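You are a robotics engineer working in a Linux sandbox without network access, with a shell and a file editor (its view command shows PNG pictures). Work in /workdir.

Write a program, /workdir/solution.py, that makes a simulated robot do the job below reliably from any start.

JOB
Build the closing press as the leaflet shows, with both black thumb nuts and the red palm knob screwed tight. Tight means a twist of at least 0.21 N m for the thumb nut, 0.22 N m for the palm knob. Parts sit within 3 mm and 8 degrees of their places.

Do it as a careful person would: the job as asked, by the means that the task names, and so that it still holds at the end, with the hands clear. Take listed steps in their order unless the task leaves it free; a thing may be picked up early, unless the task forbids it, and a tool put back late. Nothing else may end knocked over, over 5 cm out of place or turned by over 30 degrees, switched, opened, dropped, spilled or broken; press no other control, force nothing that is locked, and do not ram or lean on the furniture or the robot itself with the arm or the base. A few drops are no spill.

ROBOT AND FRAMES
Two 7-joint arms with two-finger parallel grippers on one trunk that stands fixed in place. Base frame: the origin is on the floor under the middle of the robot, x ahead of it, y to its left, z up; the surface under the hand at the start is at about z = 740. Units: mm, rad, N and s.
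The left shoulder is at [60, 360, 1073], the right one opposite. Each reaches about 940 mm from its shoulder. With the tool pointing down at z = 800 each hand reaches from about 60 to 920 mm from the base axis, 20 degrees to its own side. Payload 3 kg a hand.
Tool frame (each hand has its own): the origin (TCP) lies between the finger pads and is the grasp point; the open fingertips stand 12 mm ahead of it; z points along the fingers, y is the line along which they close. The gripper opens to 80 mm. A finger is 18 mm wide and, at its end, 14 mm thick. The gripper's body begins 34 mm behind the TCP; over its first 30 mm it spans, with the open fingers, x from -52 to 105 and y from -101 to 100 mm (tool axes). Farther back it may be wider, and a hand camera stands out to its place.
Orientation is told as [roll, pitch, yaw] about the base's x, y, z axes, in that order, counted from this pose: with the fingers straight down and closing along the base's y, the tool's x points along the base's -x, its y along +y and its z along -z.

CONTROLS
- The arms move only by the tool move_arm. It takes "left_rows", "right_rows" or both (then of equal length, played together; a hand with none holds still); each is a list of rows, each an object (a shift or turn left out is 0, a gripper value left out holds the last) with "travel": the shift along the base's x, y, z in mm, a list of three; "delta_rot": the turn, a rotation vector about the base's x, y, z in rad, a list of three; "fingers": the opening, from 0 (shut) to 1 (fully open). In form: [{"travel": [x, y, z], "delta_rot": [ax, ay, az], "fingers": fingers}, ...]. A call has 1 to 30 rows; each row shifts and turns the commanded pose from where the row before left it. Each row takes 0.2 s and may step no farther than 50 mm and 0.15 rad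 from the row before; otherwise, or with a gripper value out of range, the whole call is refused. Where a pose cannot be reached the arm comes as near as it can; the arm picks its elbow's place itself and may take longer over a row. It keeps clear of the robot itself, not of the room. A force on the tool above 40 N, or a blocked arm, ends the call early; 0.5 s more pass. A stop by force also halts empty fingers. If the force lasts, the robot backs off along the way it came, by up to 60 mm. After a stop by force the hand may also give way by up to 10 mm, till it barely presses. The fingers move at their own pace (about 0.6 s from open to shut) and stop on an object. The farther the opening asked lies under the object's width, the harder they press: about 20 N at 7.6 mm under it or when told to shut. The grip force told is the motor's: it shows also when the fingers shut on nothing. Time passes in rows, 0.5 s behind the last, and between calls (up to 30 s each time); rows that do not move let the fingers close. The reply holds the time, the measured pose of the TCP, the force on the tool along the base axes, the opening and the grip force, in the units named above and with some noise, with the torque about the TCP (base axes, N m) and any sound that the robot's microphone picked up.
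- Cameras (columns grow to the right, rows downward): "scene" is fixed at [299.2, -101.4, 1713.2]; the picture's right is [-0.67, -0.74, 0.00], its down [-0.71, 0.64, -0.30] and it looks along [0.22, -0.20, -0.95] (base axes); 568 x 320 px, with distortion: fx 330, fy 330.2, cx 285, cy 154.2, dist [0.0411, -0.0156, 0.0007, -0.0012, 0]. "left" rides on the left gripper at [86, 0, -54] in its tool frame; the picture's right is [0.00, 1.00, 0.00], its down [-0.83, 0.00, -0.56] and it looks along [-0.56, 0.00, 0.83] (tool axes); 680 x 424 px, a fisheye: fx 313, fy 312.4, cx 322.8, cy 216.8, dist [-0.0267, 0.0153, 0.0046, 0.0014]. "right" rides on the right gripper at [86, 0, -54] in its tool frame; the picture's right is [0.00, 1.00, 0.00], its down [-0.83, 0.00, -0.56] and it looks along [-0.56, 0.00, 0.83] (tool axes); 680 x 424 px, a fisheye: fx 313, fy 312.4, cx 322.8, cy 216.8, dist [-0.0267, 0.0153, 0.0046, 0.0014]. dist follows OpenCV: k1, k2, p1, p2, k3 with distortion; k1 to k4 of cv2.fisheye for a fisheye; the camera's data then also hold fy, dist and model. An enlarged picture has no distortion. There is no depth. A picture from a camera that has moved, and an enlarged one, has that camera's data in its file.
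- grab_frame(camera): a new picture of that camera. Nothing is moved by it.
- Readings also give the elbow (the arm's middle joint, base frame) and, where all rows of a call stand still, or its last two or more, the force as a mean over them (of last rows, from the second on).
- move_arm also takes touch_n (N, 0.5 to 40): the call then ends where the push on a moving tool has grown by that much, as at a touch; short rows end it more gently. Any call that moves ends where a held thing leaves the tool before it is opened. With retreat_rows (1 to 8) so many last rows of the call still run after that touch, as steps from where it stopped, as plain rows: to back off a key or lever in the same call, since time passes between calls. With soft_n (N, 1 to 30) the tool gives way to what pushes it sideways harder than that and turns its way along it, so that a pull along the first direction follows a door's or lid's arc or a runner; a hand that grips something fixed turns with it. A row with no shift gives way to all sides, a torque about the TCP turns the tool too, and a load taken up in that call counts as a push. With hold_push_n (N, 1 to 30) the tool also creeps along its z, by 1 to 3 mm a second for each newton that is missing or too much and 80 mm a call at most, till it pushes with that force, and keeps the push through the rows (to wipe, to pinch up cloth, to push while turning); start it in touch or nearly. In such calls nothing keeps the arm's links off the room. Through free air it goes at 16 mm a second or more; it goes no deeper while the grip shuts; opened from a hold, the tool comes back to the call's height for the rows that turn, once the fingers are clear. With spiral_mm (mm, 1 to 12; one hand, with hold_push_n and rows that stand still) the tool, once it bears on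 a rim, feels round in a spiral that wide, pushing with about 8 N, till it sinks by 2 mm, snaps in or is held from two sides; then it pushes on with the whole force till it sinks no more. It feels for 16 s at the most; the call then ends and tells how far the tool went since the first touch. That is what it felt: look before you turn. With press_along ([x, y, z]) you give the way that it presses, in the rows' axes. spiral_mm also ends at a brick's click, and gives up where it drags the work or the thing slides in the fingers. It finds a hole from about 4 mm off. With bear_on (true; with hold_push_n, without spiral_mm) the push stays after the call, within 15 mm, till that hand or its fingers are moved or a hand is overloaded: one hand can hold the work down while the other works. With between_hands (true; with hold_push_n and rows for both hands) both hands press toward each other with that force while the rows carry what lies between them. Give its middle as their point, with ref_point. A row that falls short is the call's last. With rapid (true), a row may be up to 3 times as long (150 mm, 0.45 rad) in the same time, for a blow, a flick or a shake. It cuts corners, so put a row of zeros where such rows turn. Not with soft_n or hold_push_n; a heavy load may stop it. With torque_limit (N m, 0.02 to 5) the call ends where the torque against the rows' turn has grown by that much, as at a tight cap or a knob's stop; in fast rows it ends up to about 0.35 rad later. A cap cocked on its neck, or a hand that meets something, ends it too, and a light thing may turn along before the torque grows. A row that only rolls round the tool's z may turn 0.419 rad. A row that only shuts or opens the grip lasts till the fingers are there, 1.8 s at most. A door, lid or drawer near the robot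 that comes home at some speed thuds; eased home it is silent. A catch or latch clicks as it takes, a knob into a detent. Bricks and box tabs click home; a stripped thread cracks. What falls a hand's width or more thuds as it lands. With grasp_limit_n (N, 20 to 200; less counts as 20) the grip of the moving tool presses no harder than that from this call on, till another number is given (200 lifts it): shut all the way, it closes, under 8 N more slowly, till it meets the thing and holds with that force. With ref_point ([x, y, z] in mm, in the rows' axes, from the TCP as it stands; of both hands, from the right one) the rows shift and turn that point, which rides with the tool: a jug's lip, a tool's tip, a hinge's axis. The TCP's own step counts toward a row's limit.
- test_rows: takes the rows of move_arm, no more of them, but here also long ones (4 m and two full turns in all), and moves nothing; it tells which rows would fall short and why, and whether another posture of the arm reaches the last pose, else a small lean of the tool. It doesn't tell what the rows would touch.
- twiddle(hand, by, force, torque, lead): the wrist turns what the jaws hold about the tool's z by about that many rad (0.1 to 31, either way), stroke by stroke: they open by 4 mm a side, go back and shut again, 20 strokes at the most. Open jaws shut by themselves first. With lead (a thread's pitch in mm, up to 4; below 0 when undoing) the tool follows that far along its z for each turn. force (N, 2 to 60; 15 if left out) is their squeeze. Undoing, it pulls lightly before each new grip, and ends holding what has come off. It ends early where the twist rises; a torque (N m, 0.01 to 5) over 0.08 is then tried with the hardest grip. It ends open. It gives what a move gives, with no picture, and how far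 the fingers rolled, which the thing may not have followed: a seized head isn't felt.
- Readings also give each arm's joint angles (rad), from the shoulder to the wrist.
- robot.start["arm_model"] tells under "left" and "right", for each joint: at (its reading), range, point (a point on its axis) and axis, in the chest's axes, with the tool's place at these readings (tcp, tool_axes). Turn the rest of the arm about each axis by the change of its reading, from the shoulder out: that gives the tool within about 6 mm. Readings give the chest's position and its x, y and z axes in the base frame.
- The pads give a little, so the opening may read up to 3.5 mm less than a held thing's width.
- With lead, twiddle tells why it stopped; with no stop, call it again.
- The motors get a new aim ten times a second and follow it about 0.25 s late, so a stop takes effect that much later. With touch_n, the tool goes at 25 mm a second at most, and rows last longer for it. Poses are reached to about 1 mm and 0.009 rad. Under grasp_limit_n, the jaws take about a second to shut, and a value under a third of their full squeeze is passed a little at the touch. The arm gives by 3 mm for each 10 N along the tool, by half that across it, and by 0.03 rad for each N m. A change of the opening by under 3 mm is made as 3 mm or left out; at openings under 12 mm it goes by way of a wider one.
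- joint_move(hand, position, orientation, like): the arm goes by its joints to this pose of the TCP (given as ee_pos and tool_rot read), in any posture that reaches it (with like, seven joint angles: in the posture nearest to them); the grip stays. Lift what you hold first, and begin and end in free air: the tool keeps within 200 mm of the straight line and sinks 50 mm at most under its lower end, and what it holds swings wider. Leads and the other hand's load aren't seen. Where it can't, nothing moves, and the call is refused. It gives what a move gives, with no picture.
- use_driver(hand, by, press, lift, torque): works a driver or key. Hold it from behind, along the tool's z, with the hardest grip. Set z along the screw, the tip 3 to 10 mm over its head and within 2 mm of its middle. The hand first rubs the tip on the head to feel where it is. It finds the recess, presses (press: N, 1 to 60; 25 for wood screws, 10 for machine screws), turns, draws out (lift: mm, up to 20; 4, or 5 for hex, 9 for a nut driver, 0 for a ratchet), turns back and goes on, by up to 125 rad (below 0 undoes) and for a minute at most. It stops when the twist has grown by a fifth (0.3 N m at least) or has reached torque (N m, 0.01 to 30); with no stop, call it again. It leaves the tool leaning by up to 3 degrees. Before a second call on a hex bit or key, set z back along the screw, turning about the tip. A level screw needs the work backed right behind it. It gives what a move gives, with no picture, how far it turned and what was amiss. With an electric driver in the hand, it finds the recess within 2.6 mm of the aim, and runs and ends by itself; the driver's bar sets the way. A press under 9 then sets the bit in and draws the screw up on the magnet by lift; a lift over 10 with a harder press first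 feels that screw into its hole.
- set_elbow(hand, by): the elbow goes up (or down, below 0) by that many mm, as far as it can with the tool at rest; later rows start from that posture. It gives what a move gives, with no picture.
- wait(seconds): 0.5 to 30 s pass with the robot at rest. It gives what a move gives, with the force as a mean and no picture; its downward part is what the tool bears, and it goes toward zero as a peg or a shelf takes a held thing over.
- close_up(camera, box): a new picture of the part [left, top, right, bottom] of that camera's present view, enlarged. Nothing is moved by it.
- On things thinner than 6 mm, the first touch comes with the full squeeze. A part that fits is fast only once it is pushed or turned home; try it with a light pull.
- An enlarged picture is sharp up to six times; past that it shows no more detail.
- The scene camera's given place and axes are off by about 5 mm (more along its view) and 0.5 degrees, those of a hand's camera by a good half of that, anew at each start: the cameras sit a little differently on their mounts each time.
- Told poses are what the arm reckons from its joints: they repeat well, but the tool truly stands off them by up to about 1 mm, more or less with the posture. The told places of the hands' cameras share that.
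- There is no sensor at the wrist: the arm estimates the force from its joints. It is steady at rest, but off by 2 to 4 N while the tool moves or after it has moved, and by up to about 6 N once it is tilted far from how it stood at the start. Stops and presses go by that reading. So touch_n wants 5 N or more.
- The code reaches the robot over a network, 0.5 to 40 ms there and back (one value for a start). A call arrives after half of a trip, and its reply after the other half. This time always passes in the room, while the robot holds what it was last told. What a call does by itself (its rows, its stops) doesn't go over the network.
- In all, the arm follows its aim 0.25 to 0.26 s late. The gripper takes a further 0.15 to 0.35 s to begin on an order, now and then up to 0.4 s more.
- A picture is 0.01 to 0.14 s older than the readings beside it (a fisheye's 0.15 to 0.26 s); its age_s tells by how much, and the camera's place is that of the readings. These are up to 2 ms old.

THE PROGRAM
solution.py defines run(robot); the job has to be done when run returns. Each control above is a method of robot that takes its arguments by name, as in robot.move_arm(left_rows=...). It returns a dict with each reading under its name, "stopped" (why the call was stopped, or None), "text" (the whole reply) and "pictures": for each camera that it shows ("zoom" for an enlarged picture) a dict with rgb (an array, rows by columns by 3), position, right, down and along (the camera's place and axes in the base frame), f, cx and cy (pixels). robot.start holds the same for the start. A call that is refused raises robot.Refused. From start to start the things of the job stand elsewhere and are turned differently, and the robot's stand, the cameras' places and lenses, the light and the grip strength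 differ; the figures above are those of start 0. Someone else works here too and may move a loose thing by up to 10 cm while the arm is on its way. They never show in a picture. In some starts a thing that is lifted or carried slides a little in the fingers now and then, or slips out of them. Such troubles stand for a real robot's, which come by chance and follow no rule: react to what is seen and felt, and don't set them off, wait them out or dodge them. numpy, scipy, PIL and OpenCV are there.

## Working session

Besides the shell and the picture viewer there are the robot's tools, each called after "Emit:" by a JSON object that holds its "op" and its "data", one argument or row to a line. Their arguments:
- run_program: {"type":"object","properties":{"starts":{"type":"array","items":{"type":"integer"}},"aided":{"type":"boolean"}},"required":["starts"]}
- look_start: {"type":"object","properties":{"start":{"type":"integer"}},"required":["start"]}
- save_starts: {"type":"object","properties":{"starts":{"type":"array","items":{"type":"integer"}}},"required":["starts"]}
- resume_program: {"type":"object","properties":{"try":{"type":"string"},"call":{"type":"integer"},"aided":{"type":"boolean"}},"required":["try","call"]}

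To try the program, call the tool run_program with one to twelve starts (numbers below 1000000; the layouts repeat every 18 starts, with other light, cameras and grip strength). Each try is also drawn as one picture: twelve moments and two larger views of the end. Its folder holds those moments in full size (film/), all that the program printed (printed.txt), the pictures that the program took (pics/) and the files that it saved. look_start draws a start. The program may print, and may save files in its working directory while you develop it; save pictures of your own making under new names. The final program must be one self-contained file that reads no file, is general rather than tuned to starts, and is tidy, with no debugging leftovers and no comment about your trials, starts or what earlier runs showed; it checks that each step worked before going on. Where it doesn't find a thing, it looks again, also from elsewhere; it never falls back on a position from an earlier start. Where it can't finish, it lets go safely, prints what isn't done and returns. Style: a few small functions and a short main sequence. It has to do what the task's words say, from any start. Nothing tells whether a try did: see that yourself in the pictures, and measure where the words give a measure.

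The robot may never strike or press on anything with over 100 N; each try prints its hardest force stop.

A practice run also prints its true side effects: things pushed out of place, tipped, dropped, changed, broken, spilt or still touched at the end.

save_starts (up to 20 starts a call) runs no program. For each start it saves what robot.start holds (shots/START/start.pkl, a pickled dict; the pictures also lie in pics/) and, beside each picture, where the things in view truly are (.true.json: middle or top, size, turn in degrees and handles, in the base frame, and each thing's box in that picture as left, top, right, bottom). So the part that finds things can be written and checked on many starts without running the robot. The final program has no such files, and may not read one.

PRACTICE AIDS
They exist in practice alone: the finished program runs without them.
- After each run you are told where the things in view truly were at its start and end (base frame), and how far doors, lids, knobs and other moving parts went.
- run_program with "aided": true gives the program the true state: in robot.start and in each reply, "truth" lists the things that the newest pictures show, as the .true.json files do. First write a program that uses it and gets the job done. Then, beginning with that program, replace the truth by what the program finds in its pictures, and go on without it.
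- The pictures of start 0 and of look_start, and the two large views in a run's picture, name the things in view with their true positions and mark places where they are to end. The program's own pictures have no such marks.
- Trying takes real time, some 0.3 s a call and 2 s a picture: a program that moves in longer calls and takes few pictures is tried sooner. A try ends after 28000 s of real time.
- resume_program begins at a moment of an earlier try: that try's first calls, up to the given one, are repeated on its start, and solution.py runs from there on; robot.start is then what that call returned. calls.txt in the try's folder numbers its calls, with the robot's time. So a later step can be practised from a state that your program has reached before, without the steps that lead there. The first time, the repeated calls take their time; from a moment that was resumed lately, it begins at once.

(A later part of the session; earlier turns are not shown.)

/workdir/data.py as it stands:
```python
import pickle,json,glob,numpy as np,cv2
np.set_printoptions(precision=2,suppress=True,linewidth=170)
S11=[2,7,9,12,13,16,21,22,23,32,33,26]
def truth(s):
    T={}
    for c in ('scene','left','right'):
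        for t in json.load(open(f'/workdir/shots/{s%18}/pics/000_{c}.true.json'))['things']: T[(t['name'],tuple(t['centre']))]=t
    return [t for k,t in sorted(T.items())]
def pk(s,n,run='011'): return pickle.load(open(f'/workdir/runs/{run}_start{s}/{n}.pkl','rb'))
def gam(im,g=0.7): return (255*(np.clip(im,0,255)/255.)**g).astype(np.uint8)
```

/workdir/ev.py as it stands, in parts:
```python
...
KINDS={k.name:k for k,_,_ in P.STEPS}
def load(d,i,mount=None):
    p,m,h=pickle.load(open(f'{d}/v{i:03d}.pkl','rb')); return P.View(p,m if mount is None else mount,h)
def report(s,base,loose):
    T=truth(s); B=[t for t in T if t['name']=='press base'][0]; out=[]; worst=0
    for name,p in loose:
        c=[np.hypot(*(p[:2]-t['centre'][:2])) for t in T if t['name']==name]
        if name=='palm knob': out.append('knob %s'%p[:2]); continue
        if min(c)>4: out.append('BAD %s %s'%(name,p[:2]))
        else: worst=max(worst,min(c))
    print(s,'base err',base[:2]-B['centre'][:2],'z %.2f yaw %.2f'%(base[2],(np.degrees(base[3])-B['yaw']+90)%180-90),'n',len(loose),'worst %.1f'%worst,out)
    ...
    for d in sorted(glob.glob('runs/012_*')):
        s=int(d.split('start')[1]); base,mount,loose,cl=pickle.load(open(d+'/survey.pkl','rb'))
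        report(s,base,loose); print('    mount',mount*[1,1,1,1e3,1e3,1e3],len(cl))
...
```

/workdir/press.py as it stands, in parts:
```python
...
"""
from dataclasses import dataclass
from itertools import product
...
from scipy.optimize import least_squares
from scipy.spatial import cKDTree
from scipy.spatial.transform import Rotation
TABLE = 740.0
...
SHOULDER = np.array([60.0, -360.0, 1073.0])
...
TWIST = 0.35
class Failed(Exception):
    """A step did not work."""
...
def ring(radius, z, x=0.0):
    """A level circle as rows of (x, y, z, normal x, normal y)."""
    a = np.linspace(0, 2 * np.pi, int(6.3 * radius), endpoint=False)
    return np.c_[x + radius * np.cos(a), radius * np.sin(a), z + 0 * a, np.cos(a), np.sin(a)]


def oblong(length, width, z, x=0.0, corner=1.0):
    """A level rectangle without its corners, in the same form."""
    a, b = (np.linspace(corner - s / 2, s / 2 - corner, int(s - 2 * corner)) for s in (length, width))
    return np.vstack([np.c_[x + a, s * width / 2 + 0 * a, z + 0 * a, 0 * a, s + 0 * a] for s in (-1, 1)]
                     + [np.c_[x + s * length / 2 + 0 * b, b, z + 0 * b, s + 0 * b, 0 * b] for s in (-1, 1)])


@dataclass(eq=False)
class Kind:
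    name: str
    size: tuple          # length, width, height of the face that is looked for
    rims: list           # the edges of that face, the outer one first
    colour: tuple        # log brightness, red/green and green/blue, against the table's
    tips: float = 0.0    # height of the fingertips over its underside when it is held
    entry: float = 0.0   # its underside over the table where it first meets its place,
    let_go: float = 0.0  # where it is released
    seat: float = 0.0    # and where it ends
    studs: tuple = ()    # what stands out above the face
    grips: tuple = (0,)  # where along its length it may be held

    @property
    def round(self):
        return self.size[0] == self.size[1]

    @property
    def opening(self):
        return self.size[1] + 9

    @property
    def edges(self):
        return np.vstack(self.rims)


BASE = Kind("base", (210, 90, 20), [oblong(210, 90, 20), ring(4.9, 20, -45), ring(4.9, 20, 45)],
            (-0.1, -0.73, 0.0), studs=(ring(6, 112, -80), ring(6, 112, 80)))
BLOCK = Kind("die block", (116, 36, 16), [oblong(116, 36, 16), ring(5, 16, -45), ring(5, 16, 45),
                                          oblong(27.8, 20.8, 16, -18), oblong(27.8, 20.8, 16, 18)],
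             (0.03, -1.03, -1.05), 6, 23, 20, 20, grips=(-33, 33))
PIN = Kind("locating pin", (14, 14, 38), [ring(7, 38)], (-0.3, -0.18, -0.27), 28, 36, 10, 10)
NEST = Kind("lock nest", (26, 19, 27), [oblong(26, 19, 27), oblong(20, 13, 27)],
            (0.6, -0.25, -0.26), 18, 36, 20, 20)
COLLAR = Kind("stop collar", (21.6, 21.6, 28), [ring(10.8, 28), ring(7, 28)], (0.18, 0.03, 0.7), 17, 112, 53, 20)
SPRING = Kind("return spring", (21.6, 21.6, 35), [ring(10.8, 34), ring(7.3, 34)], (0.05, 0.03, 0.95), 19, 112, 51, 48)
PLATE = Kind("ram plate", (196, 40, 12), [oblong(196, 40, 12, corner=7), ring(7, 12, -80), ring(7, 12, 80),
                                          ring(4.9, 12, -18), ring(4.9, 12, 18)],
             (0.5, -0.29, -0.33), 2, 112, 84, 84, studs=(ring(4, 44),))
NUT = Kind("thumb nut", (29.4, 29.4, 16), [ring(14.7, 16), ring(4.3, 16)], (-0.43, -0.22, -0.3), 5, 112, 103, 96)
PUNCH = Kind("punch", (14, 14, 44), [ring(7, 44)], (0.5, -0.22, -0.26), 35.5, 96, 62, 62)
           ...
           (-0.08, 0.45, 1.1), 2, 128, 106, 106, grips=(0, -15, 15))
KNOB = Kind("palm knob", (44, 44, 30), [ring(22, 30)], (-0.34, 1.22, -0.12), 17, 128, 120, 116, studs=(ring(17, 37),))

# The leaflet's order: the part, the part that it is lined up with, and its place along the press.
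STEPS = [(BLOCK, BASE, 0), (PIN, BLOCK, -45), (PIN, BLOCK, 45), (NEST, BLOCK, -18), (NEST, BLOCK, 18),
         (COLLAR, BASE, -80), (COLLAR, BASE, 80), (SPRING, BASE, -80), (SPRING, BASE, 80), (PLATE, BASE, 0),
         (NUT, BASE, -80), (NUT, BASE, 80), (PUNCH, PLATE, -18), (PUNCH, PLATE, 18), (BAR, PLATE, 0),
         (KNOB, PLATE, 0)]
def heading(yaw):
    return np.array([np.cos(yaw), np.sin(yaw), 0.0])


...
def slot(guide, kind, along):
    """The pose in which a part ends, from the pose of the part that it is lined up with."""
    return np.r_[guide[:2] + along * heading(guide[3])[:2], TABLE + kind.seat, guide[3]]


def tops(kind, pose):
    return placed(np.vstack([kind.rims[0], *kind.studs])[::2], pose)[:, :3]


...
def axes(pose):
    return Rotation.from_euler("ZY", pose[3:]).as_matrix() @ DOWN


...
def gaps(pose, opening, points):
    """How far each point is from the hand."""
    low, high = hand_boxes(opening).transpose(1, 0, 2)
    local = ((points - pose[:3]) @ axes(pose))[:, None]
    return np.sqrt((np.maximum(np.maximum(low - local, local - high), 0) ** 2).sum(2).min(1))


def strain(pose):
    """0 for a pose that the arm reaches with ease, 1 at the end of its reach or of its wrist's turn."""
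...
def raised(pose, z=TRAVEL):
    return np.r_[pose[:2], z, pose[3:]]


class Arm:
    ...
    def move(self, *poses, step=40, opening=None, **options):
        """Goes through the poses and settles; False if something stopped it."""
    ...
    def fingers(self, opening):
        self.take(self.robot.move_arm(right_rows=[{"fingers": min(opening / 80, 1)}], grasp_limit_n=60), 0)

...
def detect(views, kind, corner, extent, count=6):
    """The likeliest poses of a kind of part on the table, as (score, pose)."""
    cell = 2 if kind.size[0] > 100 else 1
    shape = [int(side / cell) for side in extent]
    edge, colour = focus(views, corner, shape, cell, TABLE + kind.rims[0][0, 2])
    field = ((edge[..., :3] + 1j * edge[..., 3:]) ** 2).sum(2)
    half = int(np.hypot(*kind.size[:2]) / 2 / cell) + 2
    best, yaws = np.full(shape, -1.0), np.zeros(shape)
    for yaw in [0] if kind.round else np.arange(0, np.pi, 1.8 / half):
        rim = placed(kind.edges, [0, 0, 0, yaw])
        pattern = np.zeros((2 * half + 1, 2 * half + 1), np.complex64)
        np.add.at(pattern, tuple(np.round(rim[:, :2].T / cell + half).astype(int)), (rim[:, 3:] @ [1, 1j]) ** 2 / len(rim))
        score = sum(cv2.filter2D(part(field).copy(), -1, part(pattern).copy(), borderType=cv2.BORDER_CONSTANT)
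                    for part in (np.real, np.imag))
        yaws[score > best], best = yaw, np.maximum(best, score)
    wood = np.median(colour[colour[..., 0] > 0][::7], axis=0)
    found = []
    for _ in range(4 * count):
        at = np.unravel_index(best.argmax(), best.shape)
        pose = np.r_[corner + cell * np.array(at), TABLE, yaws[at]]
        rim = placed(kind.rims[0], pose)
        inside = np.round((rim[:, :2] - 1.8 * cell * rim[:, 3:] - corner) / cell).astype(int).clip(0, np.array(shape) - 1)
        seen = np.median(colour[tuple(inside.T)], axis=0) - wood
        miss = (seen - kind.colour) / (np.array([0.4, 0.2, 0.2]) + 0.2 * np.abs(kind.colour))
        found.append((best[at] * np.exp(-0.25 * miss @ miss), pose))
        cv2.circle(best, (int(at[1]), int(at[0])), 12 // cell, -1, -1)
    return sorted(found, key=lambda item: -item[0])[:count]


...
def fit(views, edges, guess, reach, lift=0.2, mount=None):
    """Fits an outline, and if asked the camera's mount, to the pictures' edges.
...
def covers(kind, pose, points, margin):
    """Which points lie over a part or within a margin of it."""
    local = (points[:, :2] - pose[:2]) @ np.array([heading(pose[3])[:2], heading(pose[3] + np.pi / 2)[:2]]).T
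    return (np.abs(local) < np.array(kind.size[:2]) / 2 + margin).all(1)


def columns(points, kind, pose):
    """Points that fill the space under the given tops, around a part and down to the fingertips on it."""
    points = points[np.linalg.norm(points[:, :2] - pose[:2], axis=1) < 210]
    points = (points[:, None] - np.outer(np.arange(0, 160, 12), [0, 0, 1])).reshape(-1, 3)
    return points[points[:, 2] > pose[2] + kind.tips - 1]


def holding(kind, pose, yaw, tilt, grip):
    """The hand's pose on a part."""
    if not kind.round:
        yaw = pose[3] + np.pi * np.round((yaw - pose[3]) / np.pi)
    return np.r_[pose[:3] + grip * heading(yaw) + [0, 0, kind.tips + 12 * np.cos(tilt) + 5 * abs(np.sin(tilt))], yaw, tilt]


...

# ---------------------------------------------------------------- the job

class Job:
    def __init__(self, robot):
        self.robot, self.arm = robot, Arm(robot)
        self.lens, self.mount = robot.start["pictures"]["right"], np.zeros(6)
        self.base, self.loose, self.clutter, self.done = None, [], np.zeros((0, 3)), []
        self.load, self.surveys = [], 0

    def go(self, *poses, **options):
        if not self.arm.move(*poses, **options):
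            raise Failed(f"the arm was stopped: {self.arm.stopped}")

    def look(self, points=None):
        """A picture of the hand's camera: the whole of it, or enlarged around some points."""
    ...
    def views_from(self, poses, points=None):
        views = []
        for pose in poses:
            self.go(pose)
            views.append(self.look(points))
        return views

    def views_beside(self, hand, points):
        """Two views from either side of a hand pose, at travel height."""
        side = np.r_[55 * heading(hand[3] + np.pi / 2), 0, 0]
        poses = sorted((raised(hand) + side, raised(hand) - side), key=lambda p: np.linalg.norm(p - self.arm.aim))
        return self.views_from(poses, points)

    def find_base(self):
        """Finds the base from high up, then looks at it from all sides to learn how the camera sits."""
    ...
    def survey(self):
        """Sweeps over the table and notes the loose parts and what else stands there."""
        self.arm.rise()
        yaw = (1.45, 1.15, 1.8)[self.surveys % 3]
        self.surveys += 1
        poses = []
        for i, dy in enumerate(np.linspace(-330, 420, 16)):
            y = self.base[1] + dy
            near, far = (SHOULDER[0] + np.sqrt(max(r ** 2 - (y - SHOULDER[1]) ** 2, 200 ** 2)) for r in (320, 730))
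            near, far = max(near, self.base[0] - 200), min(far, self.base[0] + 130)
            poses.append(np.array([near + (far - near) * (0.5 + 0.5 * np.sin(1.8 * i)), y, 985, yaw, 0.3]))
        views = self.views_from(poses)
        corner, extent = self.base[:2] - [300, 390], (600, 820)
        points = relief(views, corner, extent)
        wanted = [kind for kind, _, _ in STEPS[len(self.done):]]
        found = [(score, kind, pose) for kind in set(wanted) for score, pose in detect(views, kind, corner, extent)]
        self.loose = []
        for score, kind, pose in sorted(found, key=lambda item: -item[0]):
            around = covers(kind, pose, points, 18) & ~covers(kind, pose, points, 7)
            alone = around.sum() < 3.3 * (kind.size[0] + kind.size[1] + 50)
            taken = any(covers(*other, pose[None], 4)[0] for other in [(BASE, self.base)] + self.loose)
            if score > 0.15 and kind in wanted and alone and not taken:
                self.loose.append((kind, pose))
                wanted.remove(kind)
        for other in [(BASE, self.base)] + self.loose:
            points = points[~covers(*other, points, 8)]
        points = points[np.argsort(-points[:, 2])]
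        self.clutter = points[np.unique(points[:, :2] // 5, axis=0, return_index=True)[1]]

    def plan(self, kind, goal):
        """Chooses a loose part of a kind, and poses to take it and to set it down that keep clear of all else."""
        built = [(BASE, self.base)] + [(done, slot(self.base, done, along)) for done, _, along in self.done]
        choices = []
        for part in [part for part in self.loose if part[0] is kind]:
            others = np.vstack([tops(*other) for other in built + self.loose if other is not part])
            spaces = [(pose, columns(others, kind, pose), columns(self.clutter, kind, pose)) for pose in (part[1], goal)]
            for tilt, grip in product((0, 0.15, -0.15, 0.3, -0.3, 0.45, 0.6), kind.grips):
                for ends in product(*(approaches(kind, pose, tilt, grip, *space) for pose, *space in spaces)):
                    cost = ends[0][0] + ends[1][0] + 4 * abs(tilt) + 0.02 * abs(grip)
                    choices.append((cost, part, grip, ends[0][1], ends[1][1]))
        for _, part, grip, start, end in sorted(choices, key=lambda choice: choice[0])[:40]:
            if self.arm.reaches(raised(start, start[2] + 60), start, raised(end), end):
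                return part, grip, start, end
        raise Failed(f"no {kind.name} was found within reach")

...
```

```bash
cd /workdir && cat > dbg.py <<'EOF'
from ev import *
ps=lambda t:np.array([*t['centre'][:2],740,np.radians(t['yaw'])])
for s,name,xy,nd in ((16,'ram plate',(615,-291),9),(8,'ram plate',(744,-361),9),(13,'ram plate',(780,-372),9),(15,'ram plate',(696,-371),9),(10,'ram plate',(570,-390),9),(4,'lock nest',(665,-295),4),(8,'lock nest',(680,-205),4),(9,'keeper bar',(487,-611),14),(0,'lock nest',(607,-119),4)):
    T=truth(s); k=KINDS[name]; base=ps([t for t in T if t['name']=='press base'][0]); later=[x[0].name for x in P.STEPS[nd:]]
    me=[ps(t) for t in T if t['name']==name and np.hypot(*(np.array(t['centre'][:2])-xy))<3][0]
    oth=[(P.BASE,base)]+[(d,P.slot(base,d,x)) for d,_,x in P.STEPS[:nd]]+[(KINDS[t['name']],ps(t)) for t in T if t['name'] in later and np.hypot(*(np.array(t['centre'][:2])-xy))>3]
    for yaw in (me[3],me[3]+np.pi):
        h=P.holding(k,me,yaw,0,0); r=[]
        for o in oth:
            c=P.columns(P.tops(*o),k,me)
            if len(c):
                g=P.gaps(h,k.opening,c)
                if g.min()<5: r.append((o[0].name,round(g.min(),1),((c[g.argmin()]-h[:3])@P.axes(h)).round()))
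        print(s,name,'%.2f'%yaw,r)
EOF
python3 dbg.py
```

```text
16 ram plate -1.54 [('locating pin', np.float64(1.4), array([ 22., -98., -34.])), ('lock nest', np.float64(1.0), array([ 14., -89., -33.])), ('lock nest', np.float64(1.0), array([ -20., -101.,  -33.]))]
16 ram plate 1.61 [('locating pin', np.float64(1.4), array([-22.,  98., -34.])), ('lock nest', np.float64(1.0), array([-14.,  89., -33.])), ('lock nest', np.float64(1.0), array([ 20., 101., -33.]))]
8 ram plate -1.61 [('locating pin', np.float64(2.0), array([-23., -94., -34.])), ('lock nest', np.float64(1.0), array([ 20., -99., -33.])), ('lock nest', np.float64(1.0), array([ 10., -91., -33.]))]
8 ram plate 1.54 [('locating pin', np.float64(2.0), array([ 23.,  94., -34.])), ('lock nest', np.float64(1.0), array([-20.,  99., -33.])), ('lock nest', np.float64(1.0), array([-10.,  91., -33.]))]
13 ram plate -1.57 [('locating pin', np.float64(0.0), array([ -8., -97., -34.])), ('lock nest', np.float64(1.0), array([-16., -88., -33.])), ('stop collar', np.float64(2.2), array([ 23., -97., -34.])), ('return spring', np.float64(2.2), array([ 23., -97., -68.]))]
13 ram plate 1.57 [('locating pin', np.float64(0.0), array([  8.,  97., -34.])), ('lock nest', np.float64(1.0), array([ 16.,  88., -33.])), ('stop collar', np.float64(2.2), array([-23.,  97., -34.])), ('return spring', np.float64(2.2), array([-23.,  97., -68.]))]
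15 ram plate -1.36 [('base', np.float64(4.1), array([ -23., -105.,  -86.])), ('locating pin', np.float64(0.0), array([  1., -99., -34.])), ('lock nest', np.float64(1.0), array([ 21., -98., -33.])), ('stop collar', np.float64(0.0), array([ -21., -100.,  -34.])), ('return spring', np.float64(0.0), array([ -21., -100.,  -68.]))]
15 ram plate 1.78 [('base', np.float64(4.1), array([ 23., 105., -86.])), ('locating pin', np.float64(0.0), array([ -1.,  99., -34.])), ('lock nest', np.float64(1.0), array([-21.,  98., -33.])), ('stop collar', np.float64(0.0), array([ 21., 100., -34.])), ('return spring', np.float64(0.0), array([ 21., 100., -68.]))]
10 ram plate -1.52 [('base', np.float64(0.0), array([-19., -95., -86.])), ('locating pin', np.float64(0.0), array([ 15., -96., -34.])), ('stop collar', np.float64(0.0), array([-21., -88., -34.])), ('return spring', np.float64(0.0), array([-21., -88., -68.]))]
10 ram plate 1.62 [('base', np.float64(0.0), array([ 19.,  95., -86.])), ('locating pin', np.float64(0.0), array([-15.,  96., -34.])), ('stop collar', np.float64(0.0), array([ 21.,  88., -34.])), ('return spring', np.float64(0.0), array([ 21.,  88., -68.]))]
4 lock nest 1.55 [('ram plate', np.float64(0.0), array([  2.,  40., -14.]))]
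4 lock nest 4.69 [('ram plate', np.float64(0.0), array([ -2., -40., -14.]))]
8 lock nest -3.14 [('base', np.float64(0.5), array([-7., 29., 10.]))]
8 lock nest 0.00 [('base', np.float64(0.5), array([  7., -29.,  10.]))]
9 keeper bar -0.31 [('stop collar', np.float64(2.6), array([-12., 104., -34.])), ('return spring', np.float64(2.6), array([-12., 104., -68.])), ('ram plate', np.float64(0.0), array([  5., 100., -82.])), ('thumb nut', np.float64(0.0), array([-15., 100., -86.]))]
9 keeper bar 2.83 [('stop collar', np.float64(2.6), array([  12., -104.,  -34.])), ('return spring', np.float64(2.6), array([  12., -104.,  -68.])), ('ram plate', np.float64(0.0), array([  -5., -100.,  -82.])), ('thumb nut', np.float64(0.0), array([  15., -100.,  -86.]))]
0 lock nest -1.66 [('punch', np.float64(0.0), array([  1.,  39., -14.]))]
0 lock nest 1.48 [('punch', np.float64(0.0), array([ -1., -39., -14.]))]
```

```bash
cd /workdir && python3 - <<'EOF'
s=open('press.py').read()
a=s.index("@dataclass(eq=False)"); b=s.index("# The leaflet's order")
s=s[:a]+'''@dataclass
class Grip:
    width: float        # of the part between the pads
    tips: float         # height of the fingertips over the part's underside
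    along: float = 0.0  # from the part's middle toward the hand's heading
    turn: float = 0.0   # of the hand against the part's length

    @property
    def opening(self):
        return self.width + 9


@dataclass(eq=False)
class Kind:
    name: str
    size: tuple                 # length and width
    rims: list                  # the edges of its top face, the outer one first
    colour: tuple               # log brightness, red/green and green/blue, against the table's
    grips: tuple = ()           # the best one first
    heights: tuple = (0, 0, 0)  # its underside over the table where it meets its place, is let go, and ends
    studs: tuple = ()           # what stands out over the top face

    def __post_init__(self):
        self.round, self.edges = self.size[0] == self.size[1], np.vstack(self.rims)
        self.entry, self.let_go, self.seat = self.heights


BASE = Kind("base", (210, 90), [oblong(210, 90, 20), ring(4.9, 20, -45), ring(4.9, 20, 45)], (-0.1, -0.73, 0),
            studs=(ring(6, 112, -80), ring(6, 112, 80)))
BLOCK = Kind("die block", (116, 36), [oblong(116, 36, 16), ring(5, 16, -45), ring(5, 16, 45),
                                      oblong(27.8, 20.8, 16, -18), oblong(27.8, 20.8, 16, 18)], (0.03, -1.03, -1.05),
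             [Grip(36, 6, along) for along in (0, -32, 32)], (23, 20, 20))
PIN = Kind("locating pin", (14, 14), [ring(7, 38)], (-0.3, -0.18, -0.27), [Grip(14, 28)], (36, 10, 10))
NEST = Kind("lock nest", (26, 19), [oblong(26, 19, 27), oblong(20, 13, 27)], (0.6, -0.25, -0.26),
            [Grip(19, 18), Grip(26, 18, turn=np.pi / 2)], (36, 20, 20))
COLLAR = Kind("stop collar", (21.6, 21.6), [ring(10.8, 28), ring(7, 28)], (0.18, 0.03, 0.7),
              [Grip(21.6, 17)], (112, 53, 20))
SPRING = Kind("return spring", (21.6, 21.6), [ring(10.8, 34), ring(7.3, 34)], (0.05, 0.03, 0.95),
              [Grip(21.6, 19)], (112, 51, 48))
PLATE = Kind("ram plate", (196, 40), [oblong(196, 40, 12, corner=7), ring(7, 12, -80), ring(7, 12, 80),
                                      ring(4.9, 12, -18), ring(4.9, 12, 18)], (0.5, -0.29, -0.33),
             [Grip(40, 2)] + [Grip(8, 22, turn=turn) for turn in (1.57, 0.8, -0.8, 0)], (112, 84, 84), (ring(4, 44),))
NUT = Kind("thumb nut", (29.4, 29.4), [ring(14.7, 16), ring(4.3, 16)], (-0.43, -0.22, -0.3),
           [Grip(29.4, 5)], (112, 103, 96))
PUNCH = Kind("punch", (14, 14), [ring(7, 44)], (0.5, -0.22, -0.26), [Grip(14, 35.5)], (96, 62, 62))
BAR = Kind("keeper bar", (62, 24), [oblong(62, 24, 10, corner=5), ring(4.9, 10)], (-0.08, 0.45, 1.1),
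           [Grip(24, 2), Grip(62, 2, turn=np.pi / 2), Grip(24, 2, -15), Grip(24, 2, 15)], (128, 106, 106))
KNOB = Kind("palm knob", (44, 44), [ring(22, 30)], (-0.34, 1.22, -0.12), [Grip(44, 17)], (128, 120, 116), (ring(17, 37),))

'''+s[b:]
s=s.replace("from dataclasses import dataclass","from dataclasses import dataclass, replace")
s=s.replace("from scipy.spatial import cKDTree","from scipy.spatial import Delaunay, cKDTree")
s=s.replace("np.hypot(*kind.size[:2])","np.hypot(*kind.size)").replace("np.array(kind.size[:2])","np.array(kind.size)")
a=s.index("def columns("); b=s.index("# ---------------------------------------------------------------- the job")
s=s[:a]+'''def columns(points, pose):
    """Points that fill the space under the given tops, around a part."""
    points = points[np.linalg.norm(points[:, :2] - pose[:2], axis=1) < 210]
    points = (points[:, None] - np.outer(np.arange(0, 160, 12), [0, 0, 1])).reshape(-1, 3)
    return points[points[:, 2] > pose[2]]


def holding(pose, grip, yaw, tilt):
    """The hand's pose on a part."""
    return np.r_[pose[:3] + grip.along * heading(yaw) + [0, 0, grip.tips + 12 * np.cos(tilt) + 5 * abs(np.sin(tilt))], yaw, tilt]


def square_to(kind, pose, grip, yaw):
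    """The hand's yaw nearest to the given one that suits a grip on a part."""
    return yaw if kind.round else yaw - (yaw - pose[3] - grip.turn + np.pi / 2) % np.pi + np.pi / 2


def approaches(kind, grip, tilt, pose, known, clutter):
    """The best hand poses on a part for one grip and tilt, as (cost, pose), cheapest first."""
    known, clutter = (points[points[:, 2] > pose[2] + grip.tips - 1] for points in (known, clutter))
    wish = 12 if pose[2] < TABLE + 5 else 7
    found = []
    for yaw in np.arange(-2.6, 4.4, 0.15) if kind.round else (-2.3, 0.8, 3.9):
        hand = holding(pose, grip, square_to(kind, pose, grip, yaw), tilt)
        effort = max(strain(hand), strain(raised(hand)) - 0.5)
        room = gaps(hand, grip.opening, known).min(initial=99) if effort < 1.3 else 0
        if room > 0.35 * wish:
            crowd = np.maximum(8 - gaps(hand, grip.opening, clutter), 0).sum() / 100
            found.append((max(wish - room, 0) ** 2 / 16 + crowd + 3 * effort ** 2 + 0.1 * abs(hand[3] - 0.8), hand))
    return sorted(found, key=lambda item: item[0])[:3]


'''+s[b:]
a=s.index("    def plan(self, kind, goal):")
s=s[:a]+'''    def obstacles(self, but):
        built = [(BASE, self.base)] + [(kind, slot(self.base, kind, along)) for kind, _, along in self.done]
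        return np.vstack([tops(*part) for part in built + self.loose if part is not but])

    def plan(self, parts, goal):
        """Chooses one of the parts, a grip, and hand poses to take it and to set it down that keep clear of all else."""
        choices = []
        for part in parts:
            kind, others = part[0], self.obstacles(part)
            spaces = [(pose, columns(others, pose), columns(self.clutter, pose)) for pose in (part[1], goal)]
            for grip, tilt in product(kind.grips, (0, 0.15, -0.15, 0.3, -0.3, 0.45, 0.6)):
                for start, end in product(*(approaches(kind, grip, tilt, *space) for space in spaces)):
                    cost = start[0] + end[0] + 4 * abs(tilt) + 1.5 * (grip is not kind.grips[0])
                    choices.append((cost, part, grip, start[1], end[1]))
        for cost, part, grip, start, end in sorted(choices, key=lambda choice: choice[0])[:40]:
            if cost < 15 and self.arm.reaches(raised(start, start[2] + 60), start, raised(end), end):
                return part, grip, start, end
        return None

    def free_spots(self, part):
        """Poses on the table with room for a part and for the hand around it, the best first."""
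        spots = np.array(list(product(np.arange(200, 900, 15), np.arange(-800, 100, 15))), float)
        spots = spots[(self.bench.find_simplex(spots) >= 0) & ~covers(BASE, self.base, spots, 0)]
        points = np.vstack([self.obstacles(part), self.clutter])
        room = cKDTree(points[:, :2]).query(spots)[0] - part[0].size[0] / 2 - 45
        headroom = cKDTree(points[points[:, 2] > TABLE + 50, :2]).query(spots)[0] - 110
        merit = np.minimum(room, 10) + 0.3 * np.minimum(headroom, 0) - abs(np.linalg.norm(spots - SHOULDER[:2], axis=1) - 520) / 30
        return [np.r_[spot, TABLE, self.base[3] + turn] for spot in spots[np.argsort(-merit)[:9:4]] for turn in (0, np.pi / 2)]

    def take(self, part, grip, hand):
        """Measures a loose part from close by and lifts it; gives the grip as it came out."""
        (kind, pose), arm = part, self.arm
        hover = max(tops(kind, pose)[:, 2].max(), hand[2]) + 30
        self.go(raised(hand), opening=grip.opening)
        views = [self.look(tops(kind, pose))] + self.views_from([raised(hand, hover)], tops(kind, pose))
        pose, quality = fit(views, kind.edges, pose, 3)
        if quality < 0.3:
            raise Failed(f"the {kind.name} is no longer where it was")
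        hand = holding(pose, grip, square_to(kind, pose, grip, hand[3]), hand[4])
        self.go(raised(hand, hover - 10))
        self.go(hand, step=5, touch_n=10)
        arm.fingers(0)
        self.loose = [other for other in self.loose if other is not part]
        body = np.vstack([tops(kind, pose), tops(kind, pose) * [1, 1, 0] + [0, 0, pose[2]]])
        self.load, self.taken_at = [(body - arm.pose[:3]) @ arm.tool], hand
        error = arm.pose[:3] - hand[:3]
        self.check_grip(kind, grip)
        arm.rise()
        self.check_grip(kind, grip)
        return replace(grip, along=grip.along + error @ heading(hand[3]), tips=grip.tips + error[2])

    def check_grip(self, kind, grip):
        if not -4.5 < self.arm.opening - grip.width < 2.5:
            raise Failed(f"the {kind.name} is not in the fingers")

    def set_down(self, hand, opening):
        """Stands what the hand holds on the table."""
        self.arm.rise()
        self.arm.move(raised(hand), raised(hand, hand[2] + 15), step=25)
        self.arm.move(raised(hand, hand[2] - 1), step=2.5, touch_n=7)
        self.release(opening)
        self.arm.rise()

    def release(self, opening):
        self.arm.fingers(opening)
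        self.load = []

    def make_room(self, kind):
        """Moves a part that cannot be taken straight to its place, or else its neighbour, to a free spot."""
        wanted = [pose for other, pose in self.loose if other is kind]
        if not wanted:
            raise Failed(f"no {kind.name} was found")
        for part in sorted(self.loose, key=lambda part: np.linalg.norm((part[1] - wanted[0])[:2]))[:3]:
            for spot in self.free_spots(part):
                if plan := self.plan([part], spot):
                    grip = self.take(*plan[:3])
                    self.set_down(holding(spot, grip, *plan[3][3:]), grip.opening)
                    self.loose.append((part[0], spot))
                    return
        raise Failed(f"the {kind.name} cannot be reached")

    def measure_place(self, kind, guide, along, hand):
        """Measures the base, and the part that gives the place, from over that place."""
        views = self.views_beside(hand, np.vstack([tops(BASE, self.base), tops(guide, slot(self.base, guide, 0))]))
        pose, quality = fit(views, BASE.edges, slot(self.base, BASE, 0), 5)
        if quality > 0.2:
            self.base = pose
            if guide is not BASE:
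                pose, quality = fit(views, guide.edges, slot(pose, guide, 0), 2.5)
        if quality <= 0.2:
            raise Failed(f"the {guide.name} is no longer where it was")
        return slot(pose, kind, along)

    def lower(self, kind, hand):
        """Lowers the held part to the given hand pose, feeling for the way in if it meets a rim."""
        arm, entry = self.arm, hand[2] + kind.entry - kind.let_go
        self.go(raised(hand), raised(hand, entry + 12))
        self.go(raised(hand, entry + 3), step=4, touch_n=10)
        arm.move(raised(hand, max(entry - 5, hand[2] - 1.5)), step=1.5, touch_n=7)
        if arm.pose[2] > entry - 1.7:
            arm.take(self.robot.move_arm(right_rows=[{}] * 3, hold_push_n=8, spiral_mm=4, press_along=[0, 0, -1]))
            hand = np.r_[arm.pose[:2], hand[2:]]
        for _ in range(2):
            if arm.pose[2] > hand[2] + 0.7:
                arm.move(raised(hand, hand[2] - 1.5), step=3, touch_n=9)
        if arm.pose[2] > hand[2] + 1.7:
            raise Failed(f"the {kind.name} did not go in")

    def screw(self, kind, goal):
        """Turns a nut or the knob that rests on its stud until it is tight."""
        bearing = np.arctan2(*(goal[:3] - SHOULDER)[1::-1])
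        self.go(holding(goal, kind.grips[0], bearing + 1.8, 0))
        for _ in range(6):
            self.arm.take(self.robot.twiddle(hand="right", by=31, force=20, torque=TWIST, lead=1.25))
            if self.arm.stopped:
                break

    def seated(self, kind, along, hand):
        """Whether the pictures show a part at its place in the press."""
        goal = slot(self.base, kind, along)
        pose, quality = fit(self.views_beside(hand, tops(kind, goal)), kind.edges, goal, 2.5, lift=5)
        return quality > 0.25 and np.abs((pose - goal) * [1, 1, 1, 0 if kind.round else 25]).max() < 2.5

    def build_in(self, kind, guide, along):
        above = np.array([0, 0, kind.let_go - kind.seat, 0])
        for _ in range(3):
            if plan := self.plan([part for part in self.loose if part[0] is kind], slot(self.base, kind, along) + above):
                break
            self.make_room(kind)
        else:
            raise Failed(f"the {kind.name} cannot be brought to its place")
        grip, hand = self.take(*plan[:3]), plan[3]
        goal = self.measure_place(kind, guide, along, hand) + above
        self.check_grip(kind, grip)
        self.lower(kind, holding(goal, grip, square_to(kind, goal, grip, hand[3]), hand[4]))
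        self.release(grip.opening)
        if kind in (NUT, KNOB):
            self.screw(kind, goal)
        self.arm.rise()
        if not self.seated(kind, along, hand):
            print("NOT SEATED")
        self.done.append((kind, guide, along))


def park_left(robot):
    way = np.array([450, 300, 1120]) - robot.start["left_ee_pos"]
    robot.move_arm(left_rows=[{"travel": (way / 14).tolist()}] * 14)


def run(robot):
    park_left(robot)
    job = Job(robot)
    job.find_base()
    job.survey()
    for step in STEPS:
        for _ in range(3):
            try:
                job.build_in(*step)
                break
            except Failed as trouble:
                print("TROUBLE", trouble)
                if job.load and job.arm.opening > 4:
                    job.set_down(job.taken_at, job.arm.opening + 11)
                job.load = []
                job.survey()
        else:
            return
'''
s=s.replace("self.load, self.surveys = [], 0","self.load, self.taken_at, self.surveys, self.bench = [], None, 0, None")
s=s.replace("                self.loose.append((kind, pose))\n                wanted.remove(kind)","                self.loose.append((kind, fit(views, kind.edges, pose, 2.5)[0]))\n                wanted.remove(kind)")
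s=s.replace("        for other in [(BASE, self.base)] + self.loose:\n            points = points[~covers","        self.bench = self.bench or Delaunay(np.vstack([tops(*part)[:, :2] for part in [(BASE, self.base)] + self.loose]))\n        for other in [(BASE, self.base)] + self.loose:\n            points = points[~covers")
open('press.py','w').write(s)
EOF
cat > resurvey.py <<'EOF'
# reruns the survey stage offline on saved views
from ev import *
class A:
    def rise(s): pass
for d in sys.argv[1:]:
    s=int(d.split('start')[1]); base,mount,loose,cl=pickle.load(open(d+'/survey.pkl','rb'))
    j=P.Job.__new__(P.Job); j.arm=A(); j.done=[]; j.base=base; j.surveys=0; j.bench=None
    j.views_from=lambda poses:[load(d,i,mount) for i in range(9,25)]
    j.survey(); loose=[(k.name,p) for k,p in j.loose]; report(s,base,loose); print(len(j.clutter))
    pickle.dump((base,mount,loose,j.clutter),open(d+'/survey.pkl','wb'))
EOF
(python3 resurvey.py runs/012_start{38,41,43,44} > /tmp/a.txt & python3 resurvey.py runs/012_start{45,46,48,49} > /tmp/b.txt; wait); cat /tmp/a.txt /tmp/b.txt; python3 ev.py > /dev/null
cat > simplan.py <<'EOF'
# offline check of the planner on all layouts (true part poses, clutter from surveys where there is one)
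from ev import *
import time
class A:
    def reaches(s,*p): return True
CL={}
for d in sorted(glob.glob('runs/*/survey.pkl')): CL[int(d.split('start')[1].split('/')[0])%18]=pickle.load(open(d,'rb'))
for s in map(int,sys.argv[1:]):
    j=P.Job.__new__(P.Job); j.arm=A(); j.done=[]; T=truth(s)
    ps=lambda t:np.array([*t['centre'][:2],740,np.radians(t['yaw'])])
    j.base=ps([t for t in T if t['name']=='press base'][0]); j.loose=[(KINDS[t['name']],ps(t)) for t in T if t['name'] in KINDS]
    j.clutter=CL[s][3] if s in CL else np.zeros((0,3))
    if s in CL: j.loose+=[(P.KNOB,p) for n,p in CL[s][2] if n=='palm knob']
    j.bench=P.Delaunay(np.vstack([P.tops(*p)[:,:2] for p in j.loose]))
    out=[]; t0=time.time()
    def take(part,grip,hand): j.loose=[o for o in j.loose if o is not part]; out.append('MOVE %s t%.2f'%(part[0].name,hand[4])); return grip
    j.take=take; j.set_down=lambda h,o:out.append('to %s'%h[:2])
    for k,g,al in P.STEPS[:16 if s in CL else 15]:
        goal=P.slot(j.base,k,al)+[0,0,k.let_go-k.seat,0]
        try:
            for _ in range(3):
                plan=j.plan([p for p in j.loose if p[0] is k],goal)
                if plan: break
                j.make_room(k)
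            part,grip,a,b=plan; oth=j.obstacles(part)
            r=[]
            for h,q in((a,part[1]),(b,goal)):
                c=P.columns(oth,q); r.append(P.gaps(h,grip.opening,c[c[:,2]>q[2]+grip.tips-1]).min(initial=99))
            st=max(P.strain(a),P.strain(b))
            if abs(a[4])>0.2 or r[0]<7 or r[1]<3.5 or st>0.6 or (grip is not k.grips[0] and k is not P.BLOCK): out.append('%s g%d t%.2f room %.0f/%.0f str %.1f/%.1f'%(k.name.split()[-1],k.grips.index(grip),a[4],*r,P.strain(a),P.strain(b)))
            j.loose=[o for o in j.loose if o is not part]
        except (P.Failed,TypeError) as e: out.append('FAIL '+k.name)
        j.done.append((k,g,al))
    print(s,'%.0fs'%(time.time()-t0),'; '.join(out),flush=True)
EOF
(python3 simplan.py 0 1 2 3 4 5 6 7 8 > /tmp/a.txt &  python3 simplan.py 9 10 11 12 13 14 15 16 17 > /tmp/b.txt; wait); cat /tmp/a.txt /tmp/b.txt
```

```text
38 base err [-0.49  0.6 ] z 740.01 yaw 0.03 n 16 worst 1.9 ['knob [ 227.05 -487.63]']
2219
41 base err [0.13 0.72] z 740.03 yaw 0.31 n 16 worst 0.9 ['knob [ 637.26 -532.81]']
2256
43 base err [-0.24  1.03] z 740.02 yaw 0.54 n 16 worst 1.7 ['knob [ 768.91 -608.01]']
2330
44 base err [0.85 1.52] z 740.00 yaw -0.37 n 16 worst 2.1 ['knob [ 627.62 -599.65]']
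2135
45 base err [0.49 0.13] z 739.99 yaw -0.16 n 16 worst 2.3 ['knob [ 692.55 -709.07]']
2399
46 base err [-0.76  0.1 ] z 740.01 yaw -0.12 n 16 worst 1.5 ['knob [ 264.84 -573.6 ]']
2396
48 base err [-0.3   0.09] z 739.99 yaw -0.10 n 16 worst 1.4 ['knob [ 637.86 -662.73]']
2234
49 base err [ 0.39 -0.09] z 740.00 yaw -0.24 n 16 worst 1.2 ['knob [ 597.5  -632.55]']
2024
0 6s MOVE lock nest t0.00; to [ 515. -110.]
1 5s nest g0 t0.30 room 13/9 str 0.0/0.0
2 8s MOVE die block t0.60; to [ 230. -245.]; MOVE die block t0.60; to [ 230. -245.]; MOVE die block t0.60; to [ 230. -245.]; FAIL die block; nest g0 t0.00 room 20/7 str 0.0/0.7; spring g0 t0.45 room 12/5 str 0.0/0.0; spring g0 t0.60 room 29/6 str 0.1/0.0; plate g1 t0.00 room 36/40 str 0.0/0.0; knob g0 t0.45 room 64/99 str 0.6/0.0
3 4s spring g0 t0.45 room 37/5 str 0.0/0.0; plate g3 t0.00 room 22/48 str 0.0/0.0
4 5s MOVE lock nest t0.00; to [ 575. -455.]
5 8s plate g3 t0.00 room 26/48 str 0.0/0.0
6 5s nut g0 t-0.30 room 11/13 str 0.0/0.0
7 6s nest g0 t0.00 room 39/7 str 1.1/0.0; plate g3 t0.00 room 23/48 str 0.0/0.0; bar g1 t0.00 room 27/15 str 0.0/0.0
8 7s MOVE lock nest t0.00; to [ 485. -410.]; plate g1 t0.00 room 37/40 str 0.0/0.0
9 7s plate g3 t0.00 room 42/48 str 0.0/0.0; bar g1 t0.00 room 42/15 str 0.0/0.0
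10 7s block g1 t0.45 room 13/5 str 0.0/0.0; pin g0 t0.30 room 12/7 str 0.0/0.0; nest g0 t0.45 room 73/10 str 0.6/0.0; MOVE lock nest t0.45; to [ 575. -200.]; plate g3 t0.00 room 21/48 str 0.0/0.0; punch g0 t0.45 room 52/7 str 0.0/0.0
11 4s nest g0 t0.45 room 14/10 str 0.0/0.0; bar g1 t0.00 room 45/15 str 0.0/0.0
12 10s block g1 t0.45 room 83/5 str 0.0/0.0; spring g0 t0.45 room 86/5 str 0.7/0.0; bar g1 t0.00 room 41/15 str 0.0/0.0
13 6s nest g0 t0.45 room 11/10 str 0.3/0.0; plate g3 t0.00 room 14/48 str 0.0/0.0; nut g0 t-0.30 room 72/13 str 0.1/0.0
14 5s 
15 5s nest g0 t0.30 room 7/9 str 0.0/0.0; plate g3 t0.00 room 21/48 str 0.0/0.0
16 5s nest g0 t0.45 room 8/10 str 0.0/0.0; plate g4 t0.00 room 20/55 str 0.0/0.0
17 4s 
```

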